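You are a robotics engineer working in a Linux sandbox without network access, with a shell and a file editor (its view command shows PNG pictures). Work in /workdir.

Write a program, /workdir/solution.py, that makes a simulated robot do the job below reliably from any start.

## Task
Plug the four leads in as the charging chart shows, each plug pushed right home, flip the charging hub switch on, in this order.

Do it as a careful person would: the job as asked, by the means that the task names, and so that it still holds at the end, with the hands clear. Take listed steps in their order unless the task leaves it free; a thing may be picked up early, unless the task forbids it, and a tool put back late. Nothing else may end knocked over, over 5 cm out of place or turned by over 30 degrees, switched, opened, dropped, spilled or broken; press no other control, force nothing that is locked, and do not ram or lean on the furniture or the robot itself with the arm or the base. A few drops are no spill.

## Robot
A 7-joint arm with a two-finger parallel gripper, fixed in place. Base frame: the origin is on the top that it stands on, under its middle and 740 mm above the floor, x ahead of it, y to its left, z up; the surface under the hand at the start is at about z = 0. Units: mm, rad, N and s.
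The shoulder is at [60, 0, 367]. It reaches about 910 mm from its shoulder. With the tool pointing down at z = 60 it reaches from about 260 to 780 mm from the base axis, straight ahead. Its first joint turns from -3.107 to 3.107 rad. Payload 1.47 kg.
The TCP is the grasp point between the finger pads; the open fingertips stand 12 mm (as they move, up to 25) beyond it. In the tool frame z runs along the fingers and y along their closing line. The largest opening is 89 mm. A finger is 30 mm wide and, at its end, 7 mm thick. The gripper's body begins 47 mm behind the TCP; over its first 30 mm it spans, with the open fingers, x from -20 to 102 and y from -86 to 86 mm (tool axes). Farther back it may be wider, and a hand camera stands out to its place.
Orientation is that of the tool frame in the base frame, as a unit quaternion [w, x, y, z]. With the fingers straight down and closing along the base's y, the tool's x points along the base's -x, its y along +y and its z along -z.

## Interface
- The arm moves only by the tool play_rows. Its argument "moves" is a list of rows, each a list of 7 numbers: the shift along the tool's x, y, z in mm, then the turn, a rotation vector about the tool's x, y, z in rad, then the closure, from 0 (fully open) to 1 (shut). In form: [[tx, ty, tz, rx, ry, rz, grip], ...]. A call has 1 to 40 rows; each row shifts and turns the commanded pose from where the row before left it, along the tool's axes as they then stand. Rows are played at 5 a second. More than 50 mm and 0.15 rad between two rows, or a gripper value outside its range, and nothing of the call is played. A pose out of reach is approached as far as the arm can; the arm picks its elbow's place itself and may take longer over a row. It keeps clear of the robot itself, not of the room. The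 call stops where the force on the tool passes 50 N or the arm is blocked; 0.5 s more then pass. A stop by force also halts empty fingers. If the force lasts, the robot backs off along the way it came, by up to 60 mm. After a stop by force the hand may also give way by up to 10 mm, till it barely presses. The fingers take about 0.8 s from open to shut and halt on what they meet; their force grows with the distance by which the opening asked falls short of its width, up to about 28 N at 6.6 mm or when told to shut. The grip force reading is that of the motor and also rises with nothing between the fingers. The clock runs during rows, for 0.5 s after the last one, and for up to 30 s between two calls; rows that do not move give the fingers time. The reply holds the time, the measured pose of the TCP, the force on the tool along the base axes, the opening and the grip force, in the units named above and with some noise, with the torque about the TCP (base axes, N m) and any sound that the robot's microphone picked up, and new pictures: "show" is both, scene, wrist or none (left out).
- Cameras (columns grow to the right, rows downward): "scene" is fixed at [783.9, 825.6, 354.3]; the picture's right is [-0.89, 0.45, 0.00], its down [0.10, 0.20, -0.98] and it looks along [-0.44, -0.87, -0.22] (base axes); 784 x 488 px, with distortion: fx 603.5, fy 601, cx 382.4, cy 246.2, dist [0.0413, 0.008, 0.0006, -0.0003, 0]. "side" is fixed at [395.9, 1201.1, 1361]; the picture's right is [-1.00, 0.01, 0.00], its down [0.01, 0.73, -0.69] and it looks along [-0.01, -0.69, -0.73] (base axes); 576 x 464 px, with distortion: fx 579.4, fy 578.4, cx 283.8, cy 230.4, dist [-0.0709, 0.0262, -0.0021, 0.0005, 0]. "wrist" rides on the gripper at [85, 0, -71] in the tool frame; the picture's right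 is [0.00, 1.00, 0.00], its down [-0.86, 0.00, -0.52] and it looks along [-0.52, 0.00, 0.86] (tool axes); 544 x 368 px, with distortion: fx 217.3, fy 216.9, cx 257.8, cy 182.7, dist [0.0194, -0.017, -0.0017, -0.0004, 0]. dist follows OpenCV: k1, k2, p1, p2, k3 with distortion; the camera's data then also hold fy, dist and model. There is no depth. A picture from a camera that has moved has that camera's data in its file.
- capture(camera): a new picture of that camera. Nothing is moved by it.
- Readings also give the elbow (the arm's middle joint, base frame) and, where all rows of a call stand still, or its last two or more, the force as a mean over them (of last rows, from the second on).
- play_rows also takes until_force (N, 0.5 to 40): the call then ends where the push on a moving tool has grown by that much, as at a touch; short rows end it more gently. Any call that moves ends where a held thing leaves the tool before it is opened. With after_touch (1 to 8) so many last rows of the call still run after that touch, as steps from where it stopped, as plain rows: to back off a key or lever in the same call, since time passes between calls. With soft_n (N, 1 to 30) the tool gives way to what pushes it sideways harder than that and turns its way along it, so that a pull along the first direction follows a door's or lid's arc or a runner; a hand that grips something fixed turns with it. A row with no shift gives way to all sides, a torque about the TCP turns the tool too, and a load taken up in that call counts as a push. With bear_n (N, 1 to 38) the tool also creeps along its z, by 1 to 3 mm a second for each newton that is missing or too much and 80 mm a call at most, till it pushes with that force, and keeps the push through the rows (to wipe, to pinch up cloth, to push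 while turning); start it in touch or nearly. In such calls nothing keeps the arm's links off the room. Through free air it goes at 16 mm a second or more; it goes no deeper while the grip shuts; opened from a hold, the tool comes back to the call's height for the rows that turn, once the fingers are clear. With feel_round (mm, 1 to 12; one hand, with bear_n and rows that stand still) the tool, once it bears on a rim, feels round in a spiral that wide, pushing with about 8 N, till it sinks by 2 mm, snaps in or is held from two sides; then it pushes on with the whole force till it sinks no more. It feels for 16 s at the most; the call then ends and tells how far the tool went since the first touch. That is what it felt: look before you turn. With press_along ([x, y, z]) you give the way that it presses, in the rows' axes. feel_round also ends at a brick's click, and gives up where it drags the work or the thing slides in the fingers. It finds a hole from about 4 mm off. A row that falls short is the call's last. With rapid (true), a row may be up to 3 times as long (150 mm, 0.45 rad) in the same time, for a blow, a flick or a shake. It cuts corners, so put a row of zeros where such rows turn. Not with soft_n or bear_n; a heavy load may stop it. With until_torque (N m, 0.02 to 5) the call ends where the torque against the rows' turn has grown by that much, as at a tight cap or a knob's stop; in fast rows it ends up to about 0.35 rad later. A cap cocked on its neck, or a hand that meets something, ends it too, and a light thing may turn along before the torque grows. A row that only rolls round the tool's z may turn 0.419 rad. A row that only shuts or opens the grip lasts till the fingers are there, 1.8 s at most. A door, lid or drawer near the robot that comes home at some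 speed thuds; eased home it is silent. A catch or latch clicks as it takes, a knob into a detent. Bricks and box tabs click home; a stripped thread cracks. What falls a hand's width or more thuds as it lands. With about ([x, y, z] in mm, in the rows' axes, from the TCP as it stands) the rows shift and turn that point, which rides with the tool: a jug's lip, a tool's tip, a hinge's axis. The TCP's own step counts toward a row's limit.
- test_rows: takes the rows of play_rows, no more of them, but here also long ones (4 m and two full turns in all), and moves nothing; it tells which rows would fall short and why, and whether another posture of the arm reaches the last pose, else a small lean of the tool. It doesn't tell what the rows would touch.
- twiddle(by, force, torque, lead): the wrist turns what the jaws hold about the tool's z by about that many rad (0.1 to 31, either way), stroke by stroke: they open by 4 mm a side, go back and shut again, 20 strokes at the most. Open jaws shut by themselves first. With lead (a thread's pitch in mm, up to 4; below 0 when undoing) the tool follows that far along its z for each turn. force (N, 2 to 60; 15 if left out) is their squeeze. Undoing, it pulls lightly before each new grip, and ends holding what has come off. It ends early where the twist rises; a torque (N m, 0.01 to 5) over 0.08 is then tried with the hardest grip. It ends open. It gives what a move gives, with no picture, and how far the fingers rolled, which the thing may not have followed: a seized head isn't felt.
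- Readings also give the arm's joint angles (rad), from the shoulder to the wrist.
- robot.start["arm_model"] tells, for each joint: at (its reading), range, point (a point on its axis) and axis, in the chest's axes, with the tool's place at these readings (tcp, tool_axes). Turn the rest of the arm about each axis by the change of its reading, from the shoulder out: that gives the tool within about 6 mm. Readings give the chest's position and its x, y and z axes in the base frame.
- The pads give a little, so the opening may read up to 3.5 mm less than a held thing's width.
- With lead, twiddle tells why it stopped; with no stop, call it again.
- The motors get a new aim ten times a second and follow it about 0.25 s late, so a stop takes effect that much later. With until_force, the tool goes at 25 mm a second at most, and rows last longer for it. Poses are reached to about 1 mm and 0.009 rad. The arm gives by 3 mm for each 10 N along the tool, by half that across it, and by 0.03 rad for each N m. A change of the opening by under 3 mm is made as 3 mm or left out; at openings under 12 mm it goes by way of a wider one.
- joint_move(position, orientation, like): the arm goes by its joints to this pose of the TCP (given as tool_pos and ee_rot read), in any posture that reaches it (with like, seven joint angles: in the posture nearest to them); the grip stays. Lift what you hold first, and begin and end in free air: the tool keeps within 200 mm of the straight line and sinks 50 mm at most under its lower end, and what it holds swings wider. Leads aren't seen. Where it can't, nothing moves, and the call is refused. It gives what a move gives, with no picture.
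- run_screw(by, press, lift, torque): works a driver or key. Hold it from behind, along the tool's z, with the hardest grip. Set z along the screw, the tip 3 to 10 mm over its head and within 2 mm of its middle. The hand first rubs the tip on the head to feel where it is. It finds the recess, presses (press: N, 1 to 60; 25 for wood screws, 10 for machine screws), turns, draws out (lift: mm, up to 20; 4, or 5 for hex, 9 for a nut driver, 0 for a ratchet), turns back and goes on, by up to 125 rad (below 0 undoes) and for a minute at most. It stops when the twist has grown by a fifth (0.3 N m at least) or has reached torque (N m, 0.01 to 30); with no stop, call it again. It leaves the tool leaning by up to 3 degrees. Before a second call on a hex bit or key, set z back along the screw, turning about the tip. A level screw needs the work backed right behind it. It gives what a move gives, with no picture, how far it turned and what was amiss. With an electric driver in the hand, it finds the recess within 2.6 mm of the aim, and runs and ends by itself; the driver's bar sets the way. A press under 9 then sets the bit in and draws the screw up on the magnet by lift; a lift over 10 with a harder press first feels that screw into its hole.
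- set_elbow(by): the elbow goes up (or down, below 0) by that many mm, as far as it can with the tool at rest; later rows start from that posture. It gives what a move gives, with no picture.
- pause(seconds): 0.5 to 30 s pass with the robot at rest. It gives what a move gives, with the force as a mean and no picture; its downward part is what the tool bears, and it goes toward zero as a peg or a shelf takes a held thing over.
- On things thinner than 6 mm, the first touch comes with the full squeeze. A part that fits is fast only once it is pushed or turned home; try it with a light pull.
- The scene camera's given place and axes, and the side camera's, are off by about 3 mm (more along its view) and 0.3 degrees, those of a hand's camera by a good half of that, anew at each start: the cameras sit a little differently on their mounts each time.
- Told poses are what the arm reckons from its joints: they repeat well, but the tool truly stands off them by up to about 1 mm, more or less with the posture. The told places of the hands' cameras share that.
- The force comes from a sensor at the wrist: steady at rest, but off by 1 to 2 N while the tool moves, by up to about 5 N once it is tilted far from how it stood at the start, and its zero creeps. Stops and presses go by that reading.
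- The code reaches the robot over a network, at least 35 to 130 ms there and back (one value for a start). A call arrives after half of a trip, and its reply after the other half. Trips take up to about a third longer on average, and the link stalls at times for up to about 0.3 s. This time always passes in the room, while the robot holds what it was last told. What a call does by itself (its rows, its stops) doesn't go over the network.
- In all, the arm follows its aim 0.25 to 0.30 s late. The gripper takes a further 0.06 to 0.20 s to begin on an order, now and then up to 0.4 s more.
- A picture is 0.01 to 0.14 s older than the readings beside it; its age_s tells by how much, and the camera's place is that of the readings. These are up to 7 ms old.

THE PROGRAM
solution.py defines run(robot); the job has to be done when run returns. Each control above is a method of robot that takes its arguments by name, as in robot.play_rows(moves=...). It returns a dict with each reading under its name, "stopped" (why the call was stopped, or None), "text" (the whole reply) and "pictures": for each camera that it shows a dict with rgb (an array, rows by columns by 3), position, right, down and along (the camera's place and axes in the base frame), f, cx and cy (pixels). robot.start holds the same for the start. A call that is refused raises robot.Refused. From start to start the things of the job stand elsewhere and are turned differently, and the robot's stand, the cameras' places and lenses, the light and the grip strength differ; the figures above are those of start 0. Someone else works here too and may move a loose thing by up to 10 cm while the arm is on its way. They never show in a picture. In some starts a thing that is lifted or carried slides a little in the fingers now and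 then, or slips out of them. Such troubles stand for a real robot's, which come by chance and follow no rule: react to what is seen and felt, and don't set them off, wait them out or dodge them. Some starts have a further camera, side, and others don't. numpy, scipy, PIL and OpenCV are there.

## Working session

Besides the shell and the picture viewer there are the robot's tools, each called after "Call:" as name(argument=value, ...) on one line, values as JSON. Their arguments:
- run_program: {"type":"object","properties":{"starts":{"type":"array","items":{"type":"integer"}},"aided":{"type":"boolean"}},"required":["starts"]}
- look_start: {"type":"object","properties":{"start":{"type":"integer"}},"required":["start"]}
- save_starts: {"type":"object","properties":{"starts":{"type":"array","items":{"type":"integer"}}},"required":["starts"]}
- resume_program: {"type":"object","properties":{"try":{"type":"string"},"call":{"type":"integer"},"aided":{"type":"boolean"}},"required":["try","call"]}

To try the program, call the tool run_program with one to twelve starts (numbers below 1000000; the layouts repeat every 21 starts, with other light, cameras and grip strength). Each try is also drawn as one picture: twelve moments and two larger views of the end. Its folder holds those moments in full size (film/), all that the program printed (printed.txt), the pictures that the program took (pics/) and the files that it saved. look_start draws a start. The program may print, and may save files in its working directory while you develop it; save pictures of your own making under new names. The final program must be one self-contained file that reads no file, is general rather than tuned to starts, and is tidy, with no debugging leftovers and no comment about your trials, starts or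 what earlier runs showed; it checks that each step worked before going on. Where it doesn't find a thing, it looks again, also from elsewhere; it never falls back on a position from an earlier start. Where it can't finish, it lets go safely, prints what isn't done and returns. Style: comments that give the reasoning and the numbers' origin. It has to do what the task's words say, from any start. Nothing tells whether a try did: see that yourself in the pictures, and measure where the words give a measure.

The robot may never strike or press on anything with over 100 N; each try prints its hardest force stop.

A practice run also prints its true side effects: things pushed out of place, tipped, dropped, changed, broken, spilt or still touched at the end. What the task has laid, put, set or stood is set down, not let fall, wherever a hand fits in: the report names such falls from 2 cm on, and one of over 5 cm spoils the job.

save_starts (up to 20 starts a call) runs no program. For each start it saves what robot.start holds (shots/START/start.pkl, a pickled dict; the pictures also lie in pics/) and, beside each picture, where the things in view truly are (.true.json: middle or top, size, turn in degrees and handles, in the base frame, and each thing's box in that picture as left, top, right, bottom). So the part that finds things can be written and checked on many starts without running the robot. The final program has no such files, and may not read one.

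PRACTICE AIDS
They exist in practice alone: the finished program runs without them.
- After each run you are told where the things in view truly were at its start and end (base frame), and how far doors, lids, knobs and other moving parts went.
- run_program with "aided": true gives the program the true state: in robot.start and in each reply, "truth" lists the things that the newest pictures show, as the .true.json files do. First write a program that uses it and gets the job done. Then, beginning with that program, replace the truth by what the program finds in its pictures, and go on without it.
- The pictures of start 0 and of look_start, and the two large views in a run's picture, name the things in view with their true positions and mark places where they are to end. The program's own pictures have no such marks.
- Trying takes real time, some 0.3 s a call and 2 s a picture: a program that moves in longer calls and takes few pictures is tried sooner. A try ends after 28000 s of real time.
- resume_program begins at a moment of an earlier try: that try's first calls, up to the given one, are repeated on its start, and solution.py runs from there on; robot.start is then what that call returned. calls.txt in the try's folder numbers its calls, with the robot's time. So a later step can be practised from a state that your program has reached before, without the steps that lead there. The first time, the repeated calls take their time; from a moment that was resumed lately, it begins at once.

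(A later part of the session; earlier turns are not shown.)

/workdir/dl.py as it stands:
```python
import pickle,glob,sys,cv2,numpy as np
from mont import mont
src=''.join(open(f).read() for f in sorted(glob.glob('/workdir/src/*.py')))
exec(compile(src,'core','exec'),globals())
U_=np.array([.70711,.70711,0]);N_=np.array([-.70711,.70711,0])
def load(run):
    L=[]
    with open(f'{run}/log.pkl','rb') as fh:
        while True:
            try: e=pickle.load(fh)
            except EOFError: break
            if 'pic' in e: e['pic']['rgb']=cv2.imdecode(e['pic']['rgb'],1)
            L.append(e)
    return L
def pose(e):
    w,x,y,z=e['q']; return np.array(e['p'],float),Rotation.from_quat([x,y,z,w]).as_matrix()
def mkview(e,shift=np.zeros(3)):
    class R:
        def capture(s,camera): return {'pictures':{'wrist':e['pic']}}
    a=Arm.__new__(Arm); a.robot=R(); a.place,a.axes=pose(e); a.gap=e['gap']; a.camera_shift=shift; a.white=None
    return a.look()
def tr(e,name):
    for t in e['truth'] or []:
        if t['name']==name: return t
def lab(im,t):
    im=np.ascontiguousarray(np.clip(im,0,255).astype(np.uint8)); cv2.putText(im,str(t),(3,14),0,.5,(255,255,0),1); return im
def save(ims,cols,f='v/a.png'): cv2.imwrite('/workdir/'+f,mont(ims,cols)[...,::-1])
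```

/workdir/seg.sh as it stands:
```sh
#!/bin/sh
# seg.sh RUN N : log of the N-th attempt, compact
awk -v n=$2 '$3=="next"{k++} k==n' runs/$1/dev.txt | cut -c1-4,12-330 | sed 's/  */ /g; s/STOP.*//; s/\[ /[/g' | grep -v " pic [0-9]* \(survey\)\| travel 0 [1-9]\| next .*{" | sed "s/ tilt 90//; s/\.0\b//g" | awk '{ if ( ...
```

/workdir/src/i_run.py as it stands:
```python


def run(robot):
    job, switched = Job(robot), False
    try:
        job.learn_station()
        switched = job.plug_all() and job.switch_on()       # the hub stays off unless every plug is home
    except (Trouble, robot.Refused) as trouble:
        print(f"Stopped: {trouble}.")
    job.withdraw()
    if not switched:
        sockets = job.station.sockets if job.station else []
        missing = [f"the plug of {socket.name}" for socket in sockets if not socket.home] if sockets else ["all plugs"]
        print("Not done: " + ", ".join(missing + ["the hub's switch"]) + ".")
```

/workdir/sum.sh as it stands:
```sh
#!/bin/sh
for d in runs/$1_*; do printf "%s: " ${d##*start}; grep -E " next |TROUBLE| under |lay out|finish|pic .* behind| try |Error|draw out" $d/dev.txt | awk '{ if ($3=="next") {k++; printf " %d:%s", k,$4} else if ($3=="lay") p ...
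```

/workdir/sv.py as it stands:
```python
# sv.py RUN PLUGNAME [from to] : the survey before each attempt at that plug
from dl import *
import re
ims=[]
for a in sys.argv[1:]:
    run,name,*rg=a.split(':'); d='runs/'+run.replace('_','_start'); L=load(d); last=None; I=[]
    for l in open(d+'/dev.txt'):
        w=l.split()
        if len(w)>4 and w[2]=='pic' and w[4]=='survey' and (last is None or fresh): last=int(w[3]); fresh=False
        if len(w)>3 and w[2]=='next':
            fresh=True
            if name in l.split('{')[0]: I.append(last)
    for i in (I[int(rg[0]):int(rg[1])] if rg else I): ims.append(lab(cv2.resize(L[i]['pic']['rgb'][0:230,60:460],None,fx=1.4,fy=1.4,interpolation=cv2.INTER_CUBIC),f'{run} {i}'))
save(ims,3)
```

```bash
cd /workdir; sh sum.sh 021 900
```

```text
23:  1:port2.+ 2:tooth.+ 3:port3.+ 4:face(L4) 5:face.+ 6:port1.+ 7:baby(U43)(L4) 8:baby.+ 9:port4..+ 10:night(U103)(L4) 11:night.+
 | True [] 1   621.4
41:  1:port2.+ 2:tooth.+ 3:port3.+ 4:face(L14)(d) 5:face[the socket] 6:face(L14) 7:face(L14) 8:face(L14) 9:port4.+ 10:night(L4)(d) 11:night(L11)(d) 12:night.+ 13:face.+ 14:port1.+ 15:baby(U53)(L4) 16:baby.+
 | True [] 7   805.7
43:  1:port3.+ 2:face(L14) 3:face[has slipped] 4:face.+ 5:port2.+ 6:tooth.B+ 7:port1.+ 8:baby(L14) 9:baby(U173)(L4) 10:baby(L14)[on something] 11:baby(L4)[caught nothing] 12:port4(U43)(L4) 13:port4.+ 14:night(U73)(L4) 15:night.+ 16:baby(L4) 17:baby(L9) 18:baby(L9) 19:baby.+
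 | True [] 10  1020.7
44:  1:port2.+ 2:tooth.B+ 3:port3.+ 4:face(L4)(d) 5:face.+ 6:port1.+ 7:baby(U43)(L4) 8:baby.+ 9:port4.+ 10:night[was seen] 11:night[was seen] 12:night[was seen] 13:night[was seen] 14:night[was seen] 15:night[was seen] 16:night[was seen] 17:night[was seen] 18:night[was seen] 19:night[was seen] 20:night[was seen] 21:night[was seen] 22:night[was seen] 23:night(U93)[the plug] 24:night[was seen] 25:night[was seen] 26:night[was seen] 27:night[was seen] 28:night[was seen] 29:night[was seen] 30:night(U93)[the plug] 31:night[was seen] 32:night(U93)[the plug] 33:night[was seen] 34:night[was seen] 35:night[was seen] 36:night[was seen] 37:night[was seen] 38:night[was seen] 39:night[was seen] 40:night[was seen]
 | False ['night'] 32   915.2
50:  1:port3.+ 2:face.+ 3:tooth.+ 4:port2.+ 5:port4.+ 6:night(L11) 7:night(U43)(L4) 8:night.+ 9:port1..B+ 10:baby(d).+
 | True [] 1   565.5
52:  1:port2.+ 2:tooth(L11)[on something] 3:tooth(L4) 4:tooth[was seen] 5:tooth[was seen] 6:face(L14)(d) 7:face(U83)(L4) 8:face(L14)(d) 9:face.+ 10:port3(L4)(d) 11:port3.+ 12:port4.+ 13:night(d).+ 14:port1(L17) 15:port1.+ 16:baby.+ 17:tooth.+
 | True [] 9   745.0
55:  1:port3.+ 2:face(L14) 3:face.+ 4:tooth(L11) 5:port2..+ 6:tooth.+ 7:port1.+ 8:baby(L4)(d) 9:baby(L14) 10:baby[has slipped] 11:baby(L14) 12:baby[has slipped] 13:baby..B+ 14:port4(L4)(d) 15:port4.+ 16:night.+
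 | True [] 8   926.5
56:  1:port2(L4)(d) 2:port2.+ 3:tooth(L11) 4:tooth.+ 5:face(L14) 6:port3.+ 7:face.+ 8:port4.+ 9:night.+ 10:port1.+ 11:baby(L4)(d) 12:baby.+
 | True [] 4   664.8
57:  1:port2.+ 2:tooth.+ 3:face.+ 4:port3(L4) 5:port3.+ 6:baby(L14)(d) 7:port1.+ 8:baby.+ 9:port4(L4)(d) 10:port4.+ 11:night(U73)[the plug] 12:night(U73)[the plug] 13:night(U73)[the plug] 14:night(L4)[caught nothing] 15:night(L4)(d) 16:night(L4) 17:night(L11) 18:night.+
 | True [] 11   767.8
59:  1:port3.+ 2:face(L4) 3:face(L4)(d) 4:face.+ 5:port2.+ 6:tooth.+ 7:port4(U103)(L4) 8:port4(U93)(L4) 9:port4.+ 10:night.+ 11:port1(L17) 12:port1.+ 13:baby(L4)(d) 14:baby(L4)(d) 15:baby(L4)(d) 16:baby(L4)(d) 17:baby(L4)(d) 18:baby(L4)(d) 19:baby(L4)(d) 20:baby(L4)(d) 21:port1.+ 22:baby[was seen] 23:baby[was seen] 24:baby[was seen] 25:baby[was seen] 26:baby[was seen] 27:baby[was seen] 28:baby[was seen] 29:baby[was seen] 30:baby[was seen] 31:baby[was seen] 32:baby[was seen] 33:baby[was seen] 34:baby[was seen] 35:baby[was seen] 36:baby[was seen] 37:baby[was seen] 38:baby[was seen] 39:baby[was seen] 40:baby[was seen]
 | False ['baby'] 30  1200.5
60:  1:port3.+ 2:face(d)[the socket] 3:face.B+ 4:tooth[the plug] 5:tooth(L11)(d) 6:port2(L4)(d) 7:port2(L17) 8:tooth(L11) 9:port2.+ 10:tooth.+ 11:port1.+ 12:baby(L14)[on something] 13:baby..+ 14:port4.+ 15:night.+
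 | True [] 9   741.4
62:  1:port2.+ 2:tooth.+ 3:port3.+ 4:face(L14) 5:face(L14) 6:face[the socket] 7:face(L14) 8:face.+ 9:port4.+ 10:night(d).+ 11:port1.+ 12:baby(U203)[the plug] 13:baby(U203)(L4) 14:baby(U153)(L4) 15:baby(L9) 16:baby(L9) 17:baby(L14) 18:baby(L9) 19:baby(L9) 20:baby(L14) 21:baby(L14) 22:baby(L14) 23:baby(L9) 24:baby(L14) 25:baby(L9) 26:baby(L9) 27:baby(L9) 28:baby(L14) 29:baby(L9) 30:baby(L14) 31:baby(L9) 32:baby(L9) 33:baby(L9) 34:baby(L9) 35:baby(L9) 36:baby(L9) 37:baby(L9) 38:baby(L9) 39:baby(L9) 40:baby(L9)
 | False ['baby'] 31  1941.7
```

```bash
cd /workdir && sh seg.sh 021_start44 10; sh seg.sh 021_start44 23; echo; sh seg.sh 021_start59 14; sh seg.sh 021_start59 20; sh seg.sh 021_start59 22; grep "next baby" runs/021_start59/dev.txt | tail -2 | cut -c1-100; python3 sv.py 021_44:night:0:2 021_59:baby:0:10
```

```text
#62 | TROUBLE the plug is not where it was seen 
#88 | top <purple round [86. 129.] yaw -85 mis 0.12 | err [-0.8 -0.8 -0.3] z [0, 12]> #89 #90 | stereo <purple round [85. 128.] yaw -85 mis 0.04 roll 0 dip -3 up -1.6 | err [-0.2 -0.5 -0.7] z [0, 12]> | under 93 [122.1 210.9 2.2] | TROUBLE the hand does not fit at the plug 

#81 | top <orange narrow [111. 119.] yaw -123 mis 0.30 roll 90 dip 0 up 0.2 | err [138.1 2.2 -226.8] z [0, 9]> #82 #83 | stereo <orange narrow [105. 117.] yaw -119 mis 0.58 roll 90 dip -6 up -0.5 | err [157.7 -12.3 -218.6] z [0, 9]> | litter [133.2 130.9] | lay out 54.11 4 67.98 | touch [-0.23 -0.62 -0.65] [0.2 -0.4 1.1] | gap 3.1 0 | draw out | lay down [-95 0.1 0] 0.14 0 153 
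#105 | top <orange narrow [62. 12.] yaw -47 mis 0.50 | err [3.967e+02 -6.700e+01 -2.000e-01] z [0, 9]> #106 #107 | stereo <orange narrow [62. 15.] yaw -52 mis 0.16 roll 0 dip -3 up 22.4 | err [398.5 -38.8 5.5] z [0, 9]> | litter [111.7 111.7] | lay out 33.04 4 77.61 | touch [0.21 -0.28 0.9] [0.2 -0.1 0] | gap 2 0 | draw out | lay down [215.9 215.5 0] 2.01 0 163 #108 | check port1 1.74 -4.03 1.1 | check port2 1.44 -0.27 0.06 | check port3 0.18 -0.4 0.03 | check port4 -6.16 -0.99 0.23 #109 | check port1 1.6 -3.42 1.09 #110 | check port1 2.16 -3.2 1.07 #111 | check tooth -1.32 -0.13 0.03 #112 | check face 0.1 -0.04 0.01 | check night -0.3 -0.11 0.02 
#121 | top <orange narrow [32. 259.] yaw 103 mis 0.31 | err [-134.8 46.8 -0.2] z [0, 9]> #122 | TROUBLE the plug is not where it was seen | refused [-1.09 0.66 1.22 2.41 0.73 0.79 -1] [-0.34 0.45 1.34 2.46 1.69 -0.47 -0.56] it found no way there; nothing moved | not there [-1.29 0.64 1.58 2.02 -0.38 1.3 -1.88] 121 would fall short: row 2, 3 (row 2: joint 6, 7 at its end (1 is at the shoulder); short by 20 mm and 0.209 rad; another posture of the arm reaches the last pose) | travel 80 2 
 869 1178.3 next baby {'baby': 688}
 878 1193.4 next baby {'baby': 715}
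```

View /workdir/v/a.png

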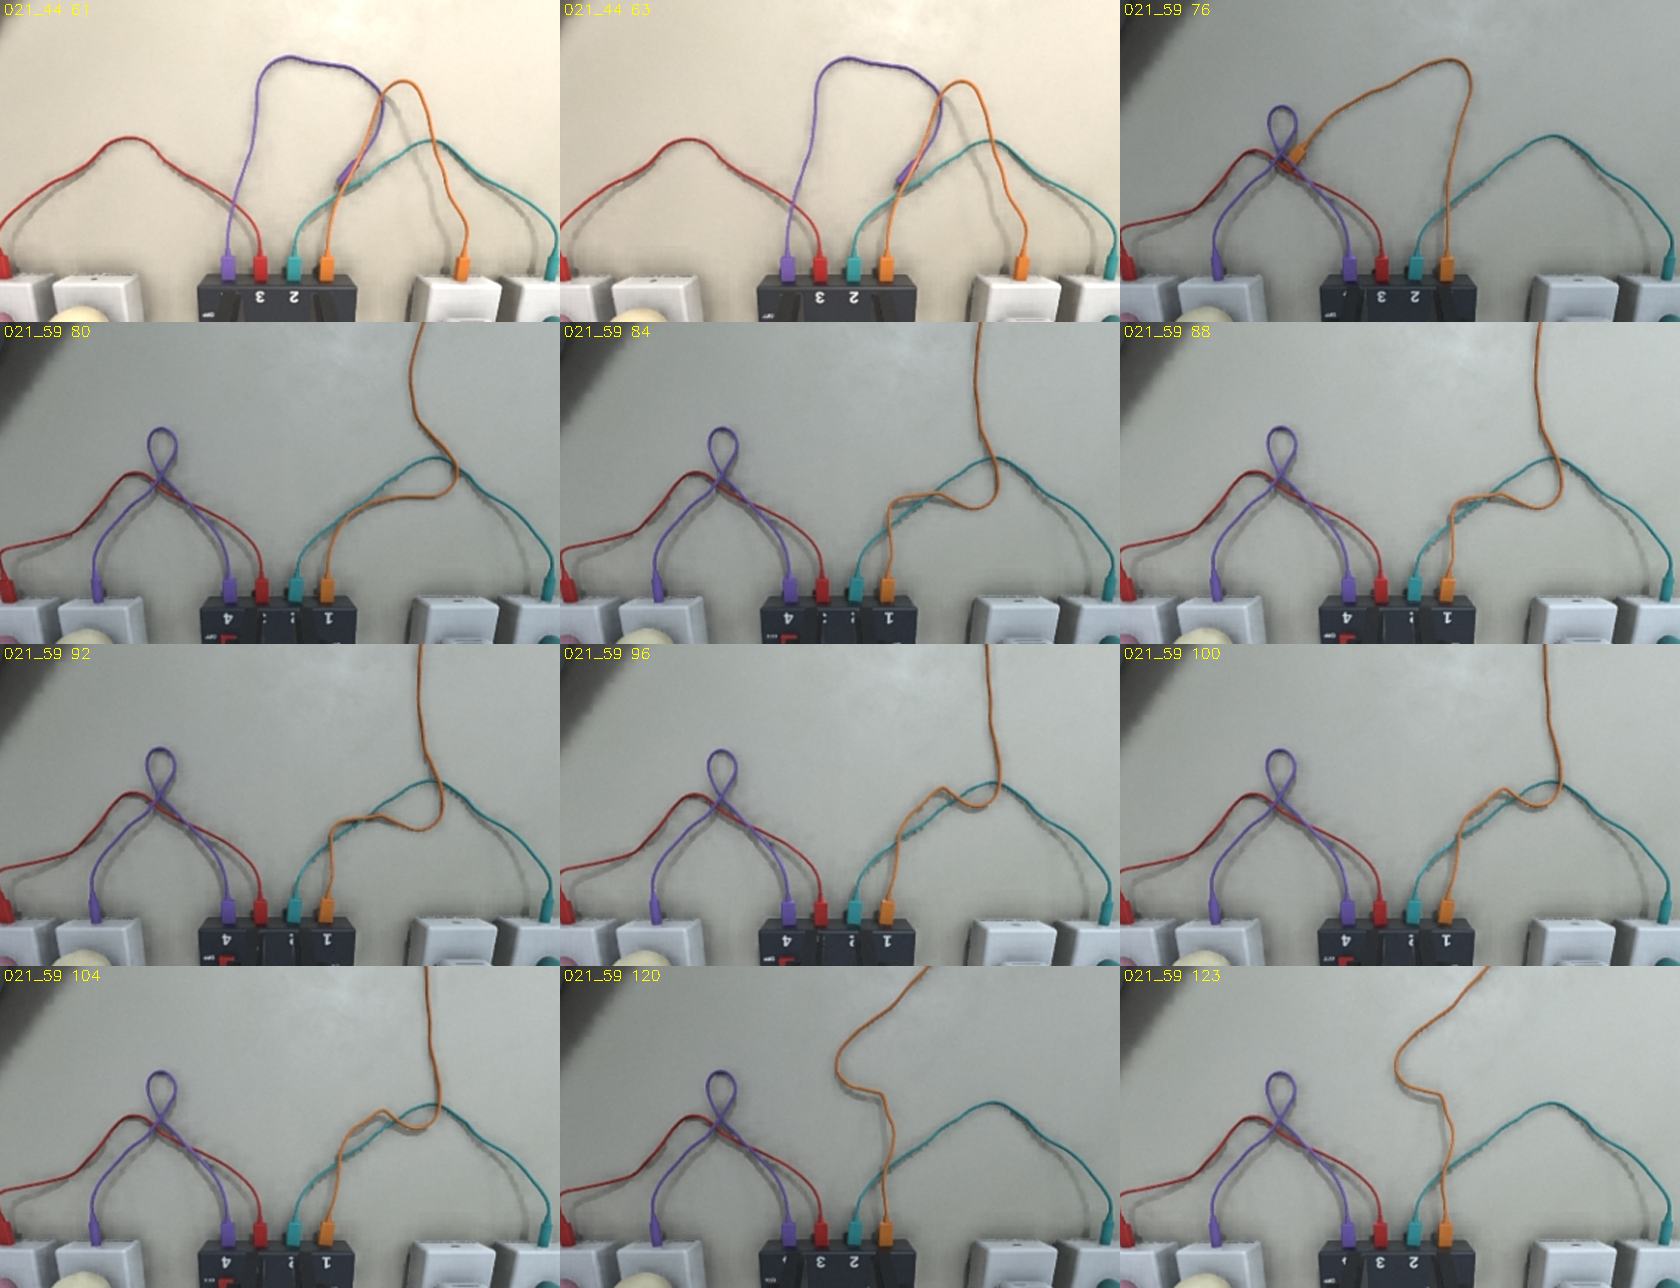

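```bash
cd /workdir && python3 st3.py 021 2>&1 | awk '/start62/{p=1} p' | sed -n '12,45p' | cut -c1-150; python3 sv.py 021_62:baby:0:12
```

```text
(no output)
```

View /workdir/v/a.png

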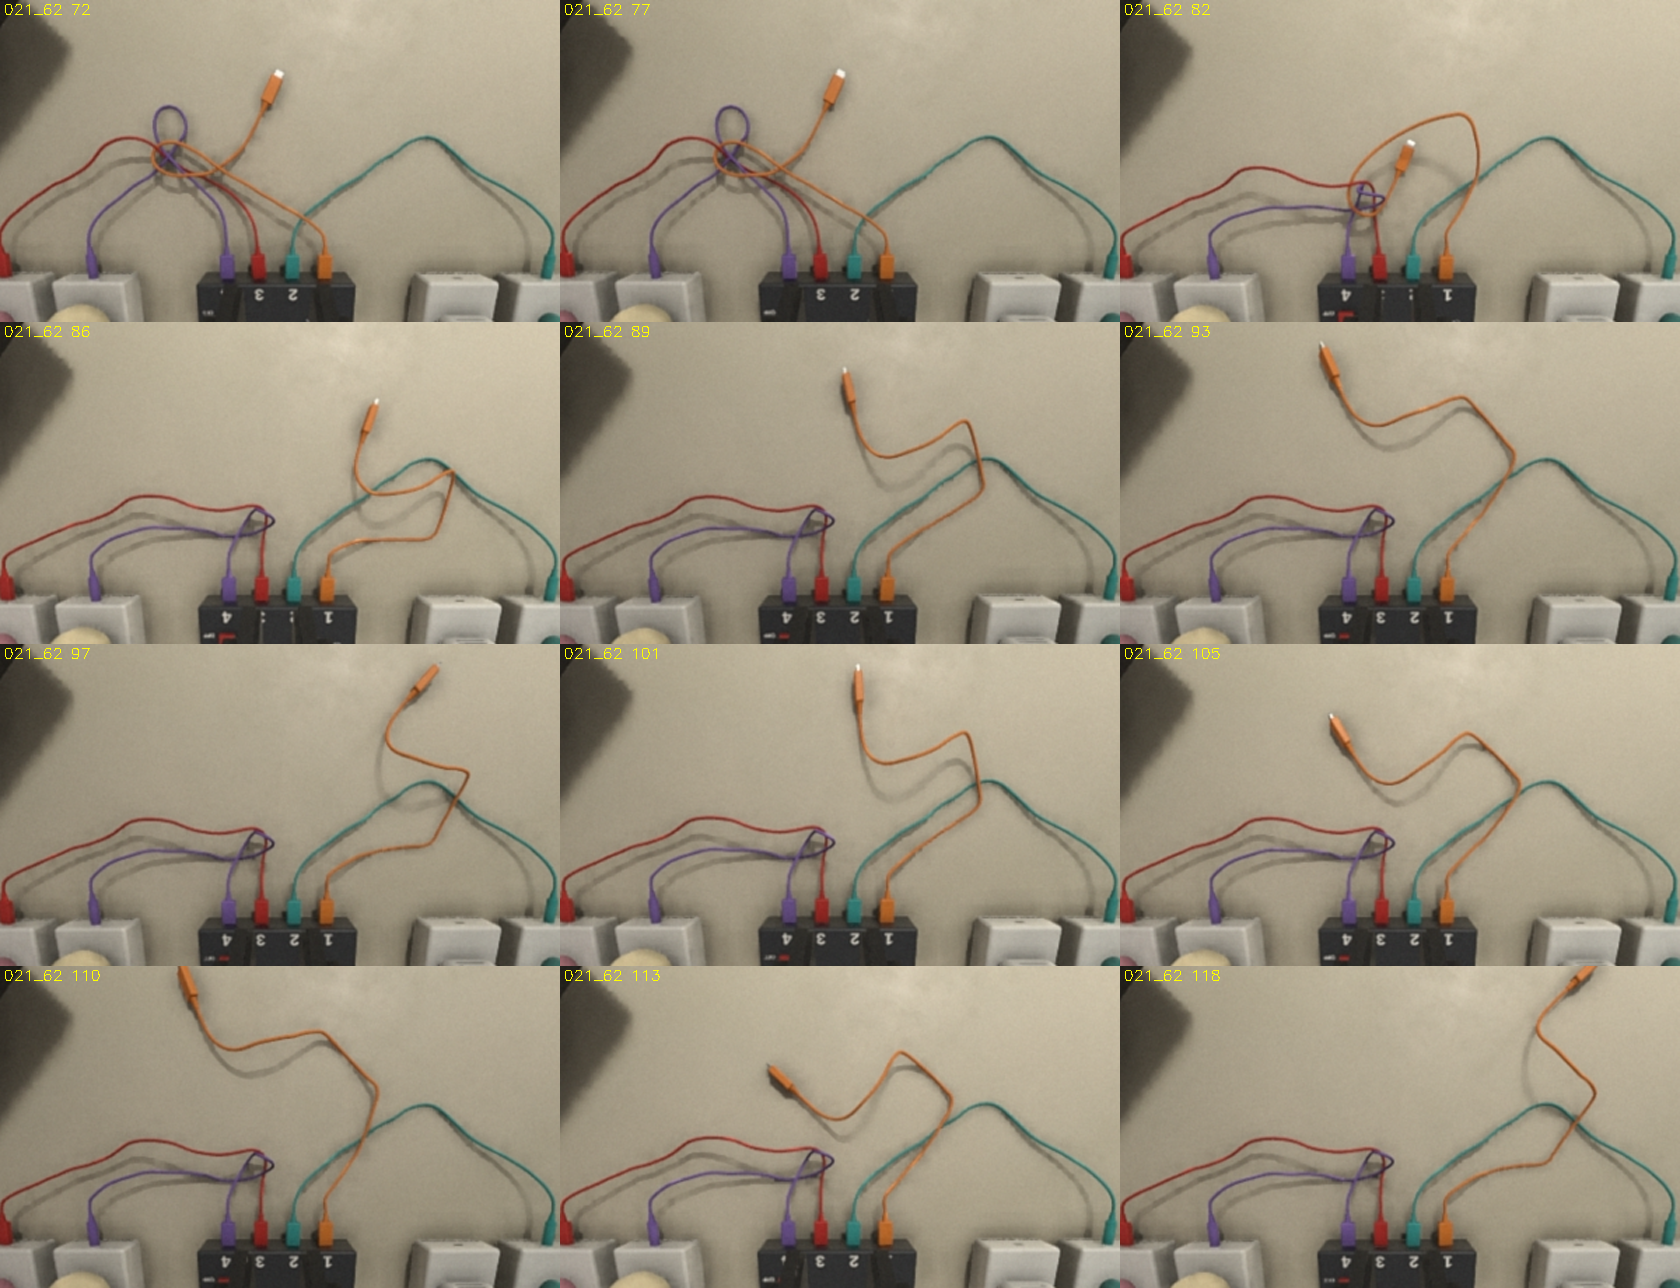

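```bash
cd /workdir && cat st3.py | head -30; for k in 15 16 17 18 19 20 21 22 24 28 30; do sh seg.sh 021_start62 $k | sed -E 's/err \[[^]]*\]//g; s/#[0-9]+//g; s/\| (touch|litter|travel|not there|refused|route)[^|]*//g; s/<orange narrow//g' | cut -c1-420; done
```

```text
import glob,re,sys,numpy as np
S={'wide':(17,10),'narrow':(14,9),'round':(11,11)}
for d in sorted(sum([glob.glob(f'runs/{r}_*') for r in sys.argv[1:]],[])):
    o=[]
    for l in open(d+'/dev.txt'):
        w=l.split()
        if len(w)<3: continue
        m=re.search(r' stereo <(\w+) (\w+) .*mis ([\d.]+) roll (-?\d+) dip (-?\d+) up (-?[\d.]+).*tilt (-?[\d.]+) z \[(-?[\d.]+), (-?[\d.]+)\]',l)
        if m:
            W,h=S[m[2]]; t=90-int(float(m[7])); ext=float(m[9])-float(m[8])-47*abs(np.sin(np.radians(t)))
            c='f' if m[2]=='round' or ext<h+1.6 else 'E' if abs(ext-W)<0.8 else 'C'
            o.append(f"\n   {c}{t} z{float(m[8]):.0f}..{float(m[9]):.0f} (r{m[4]} d{m[5]} u{m[6]} m{m[3]})")
        elif w[2]=='BAD': o.append(f'BAD{w[3]},{w[4]}')
        elif w[2]=='gap': o.append('g'+w[3]+'^'+w[4])
        elif w[2] in('pressed','pressed2'): o.append(f'P{w[3]}:{w[6]}{w[7]}')
        elif w[2] in('true','slide'): o.append(''.join(x+' ' for x in w[3:]))
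        elif w[2]=='lay' and w[3]=='down': o.append('lay'+''.join(l.split('down')[1].split()[k]+' ' for k in range(0,len(l.split('down')[1].split()))))
        elif w[2] in('TROUBLE','no','finish','draw'): o.append(' '.join(w[2:7]))
    print(d[5:],' '.join(o))
 | top  [105. 208.] yaw 118 mis 0.11 roll 90 dip 0 up 0.3 |  z [0, 14]>  | stereo  [105. 209.] yaw 118 mis 0.12 roll 90 dip 0 up -1.2 |  z [0, 14]> | lay out 0.05 9 21 | gap 8.8 0 | lay down [-83.1 34.5 0] 1.3 0 193 
 | top  [14. 240.] yaw 149 mis 0.11 roll 90 dip 0 up 0.3 |  z [0, 14]>   | stereo  [14. 240.] yaw 150 mis 0.15 roll 90 dip 0 up -1.5 |  z [0, 14]> | lay out 0.3 9 21 | gap 8.8 0 | lay down [-83.1 34.5 0] 0.92 0.7 193 
 | top  [-73. 264.] yaw 158 mis 0.04 |  z [0, 17]>   | stereo  [-73. 264.] yaw 159 mis 0.16 roll 0 dip 3 up 1.3 |  z [0, 17]> | lay out 0.28 14 21 | gap 14.7 0 | lay down [235 -0.2 0] -1.59 0 103 
 | top  [162. 269.] yaw 94 mis 0.09 roll 90 dip 0 up 0.3 |  z [0, 14]>   | stereo  [162. 269.] yaw 93 mis 0.12 roll 90 dip -1 up -1 |  z [0, 14]> | lay out 0.26 9 21 | gap 9.2 0 | lay down [-140 0.1 0] 1.71 -0.7 193 
 | top  [23. 261.] yaw 138 mis 0.09 roll 90 dip 0 up 0.3 |  z [0, 14]>   | stereo  [24. 262.] yaw 139 mis 0.13 roll 90 dip -0 up -1.3 |  z [0, 14]> | lay out 0.28 9 21 | gap 9.2 0 | lay down [-83.2 -34.4 0] 1.33 0 193 
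 | top  [-64. 219.] yaw 167 mis 0.04 |  z [0, 16]>   | stereo  [-64. 219.] yaw 168 mis 0.13 roll 0 dip 2 up 1.6 |  z [0, 16]> | hover  [-65. 221.] yaw 166 mis 0.09 |  z [0, 16]> | gap 8.8 0 | lay out 0 14 21 | gap 8.8 0 | lay down [-34.4 83.2 0] 0.54 0.7 193 
 | top  [-96. 288.] yaw 155 mis 0.06 |  z [0, 17]>  | stereo  [-96. 288.] yaw 156 mis 0.16 roll 0 dip 4 up -0.3 |  z [0, 17]> | lay out 0.96 14 21 | gap 15.6 0 | lay down [-34.5 -83.1 0] 1.4 -0.7 193 
 | top  [-64. 194.] yaw -177 mis 0.16 |  z [0, 14]>   | stereo  [-63. 194.] yaw -177 mis 0.09 roll 0 dip 2 up 0.5 |  z [0, 14]> | hover  [-65. 195.] yaw -178 mis 0.18 |  z [0, 14]> | gap 9.2 0 | lay out 0 14 21 | gap 8.8 0 | lay down [258.8 107 0] -1.64 0 123 
 | top  [15. 118.] yaw -159 mis 0.17 |  tilt 87 z [0, 16]>   | stereo  [16. 118.] yaw -158 mis 0.09 roll 0 dip 5 up 0.6 |  tilt 87 z [0, 16]> | hover  [14. 119.] yaw -159 mis 0.19 roll 0 dip 5 up 0.3 |  tilt 87 z [0, 16]> | gap 9.2 2.58 | pressed 8.8 24 1.9 | pressed 8.8 34 1.9 | lay out 0.11 14 21 | gap 8.8 0 | lay down [0.1 90 0] -0.24 -0.7 133 
 | top  [-53. 262.] yaw 163 mis 0.11 |  z [0, 15]>   | stereo  [-53. 263.] yaw 164 mis 0.10 roll 0 dip 1 up 1.3 |  z [0, 15]> | hover  [-54. 266.] yaw 162 mis 0.14 |  z [0, 15]> | gap 8.8 0 | lay out 0 14 21 | gap 8.8 0 | lay down [220 -0.2 0] -1.56 0 123 
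 | top  [-57. 167.] yaw -169 mis 0.06 |  z [0, 16]>   | stereo  [-57. 167.] yaw -169 mis 0.11 roll 0 dip 2 up 1.4 |  z [0, 16]> | hover  [-59. 169.] yaw -171 mis 0.11 |  z [0, 16]> | gap 9.2 0 | lay out 0.02 14 21 | gap 9.2 0 | lay down [258.8 107 0] -1.8 -0.7 133 
```

```bash
cd /workdir && for d in runs/021_* runs/020_*; do awk -v d=${d#runs/} '$3=="top"{t=$0; sub(/.*(tilt|\] z)/,"",t)} $3=="gap"{if (s!="" && n>0) print s; s=d" "t" gap "$4" high "$5; n=0} $3=="pressed"{s=s" P "$4" F"$5" dz "$6; n++} $3=="true"&&n>0&&s!=""{print s" -> dip "$7; s=""; n=0}' $d/dev.txt; done | grep "^021" | cut -c1-170
```

```text
021_start41  85 z [-1.0, 12.0]> gap 14.1 high 2.51 P 14.1 F24 dz -0.5 -> dip 1
021_start41  80 z [-1.0, 16.0]> gap 14.1 high 4.15 P 14.1 F24 dz 0.1 -> dip 1
021_start43  78 z [-1.0, 17.0]> gap 14.0 high 4.69 P 14.0 F24 dz 0.4 -> dip 5
021_start44  85 z [0.0, 12.0]> gap 14.0 high 2.39 P 14.0 F24 dz -0.1 -> dip 1
021_start50  81 z [-3.0, 19.0]> gap 10.8 high 4.2 P 10.8 F24 dz -1.1 -> dip 0
021_start52  80 z [-1.0, 16.0]> gap 14.0 high 4.53 P 14.0 F24 dz -0.5 -> dip 2
021_start52  84 z [-1.0, 14.0]> gap 17.2 high 2.94 P 16.8 F24 dz 0.6 -> dip 0
021_start55  84 z [-1.0, 13.0]> gap 14.0 high 2.85 P 14.0 F24 dz -0.6 -> dip 1
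021_start55  61 z [-3.0, 27.0]> gap 14.0 high 9.46 P 14.0 F24 dz -0.8 -> dip 9
021_start55  66 z [-3.0, 25.0]> gap 14.0 high 6.54 P 14.0 F24 dz 1.0 -> dip 11
021_start55  66 z [-3.0, 25.0]> gap 14.0 high 8.46 P 14.0 F24 dz -0.7 -> dip 7
021_start56  90 z [0.0, 12.0]> gap 10.8 high 1.64 P 10.8 F24 dz 1.3 -> dip 0
021_start59  83 z [-1.0, 14.0]> gap 13.9 high 3.28 P 13.9 F24 dz 2.4 P 13.9 F34 dz 0.4 -> dip 1
021_start62  85 z [0.0, 12.0]> gap 14.1 high 2.56 P 14.1 F24 dz 1.5 P 14.1 F34 dz 1.0 -> dip 0
021_start62  87 z [0.0, 16.0]> gap 9.2 high 2.58 P 8.8 F24 dz 1.9 P 8.8 F34 dz 1.9
```

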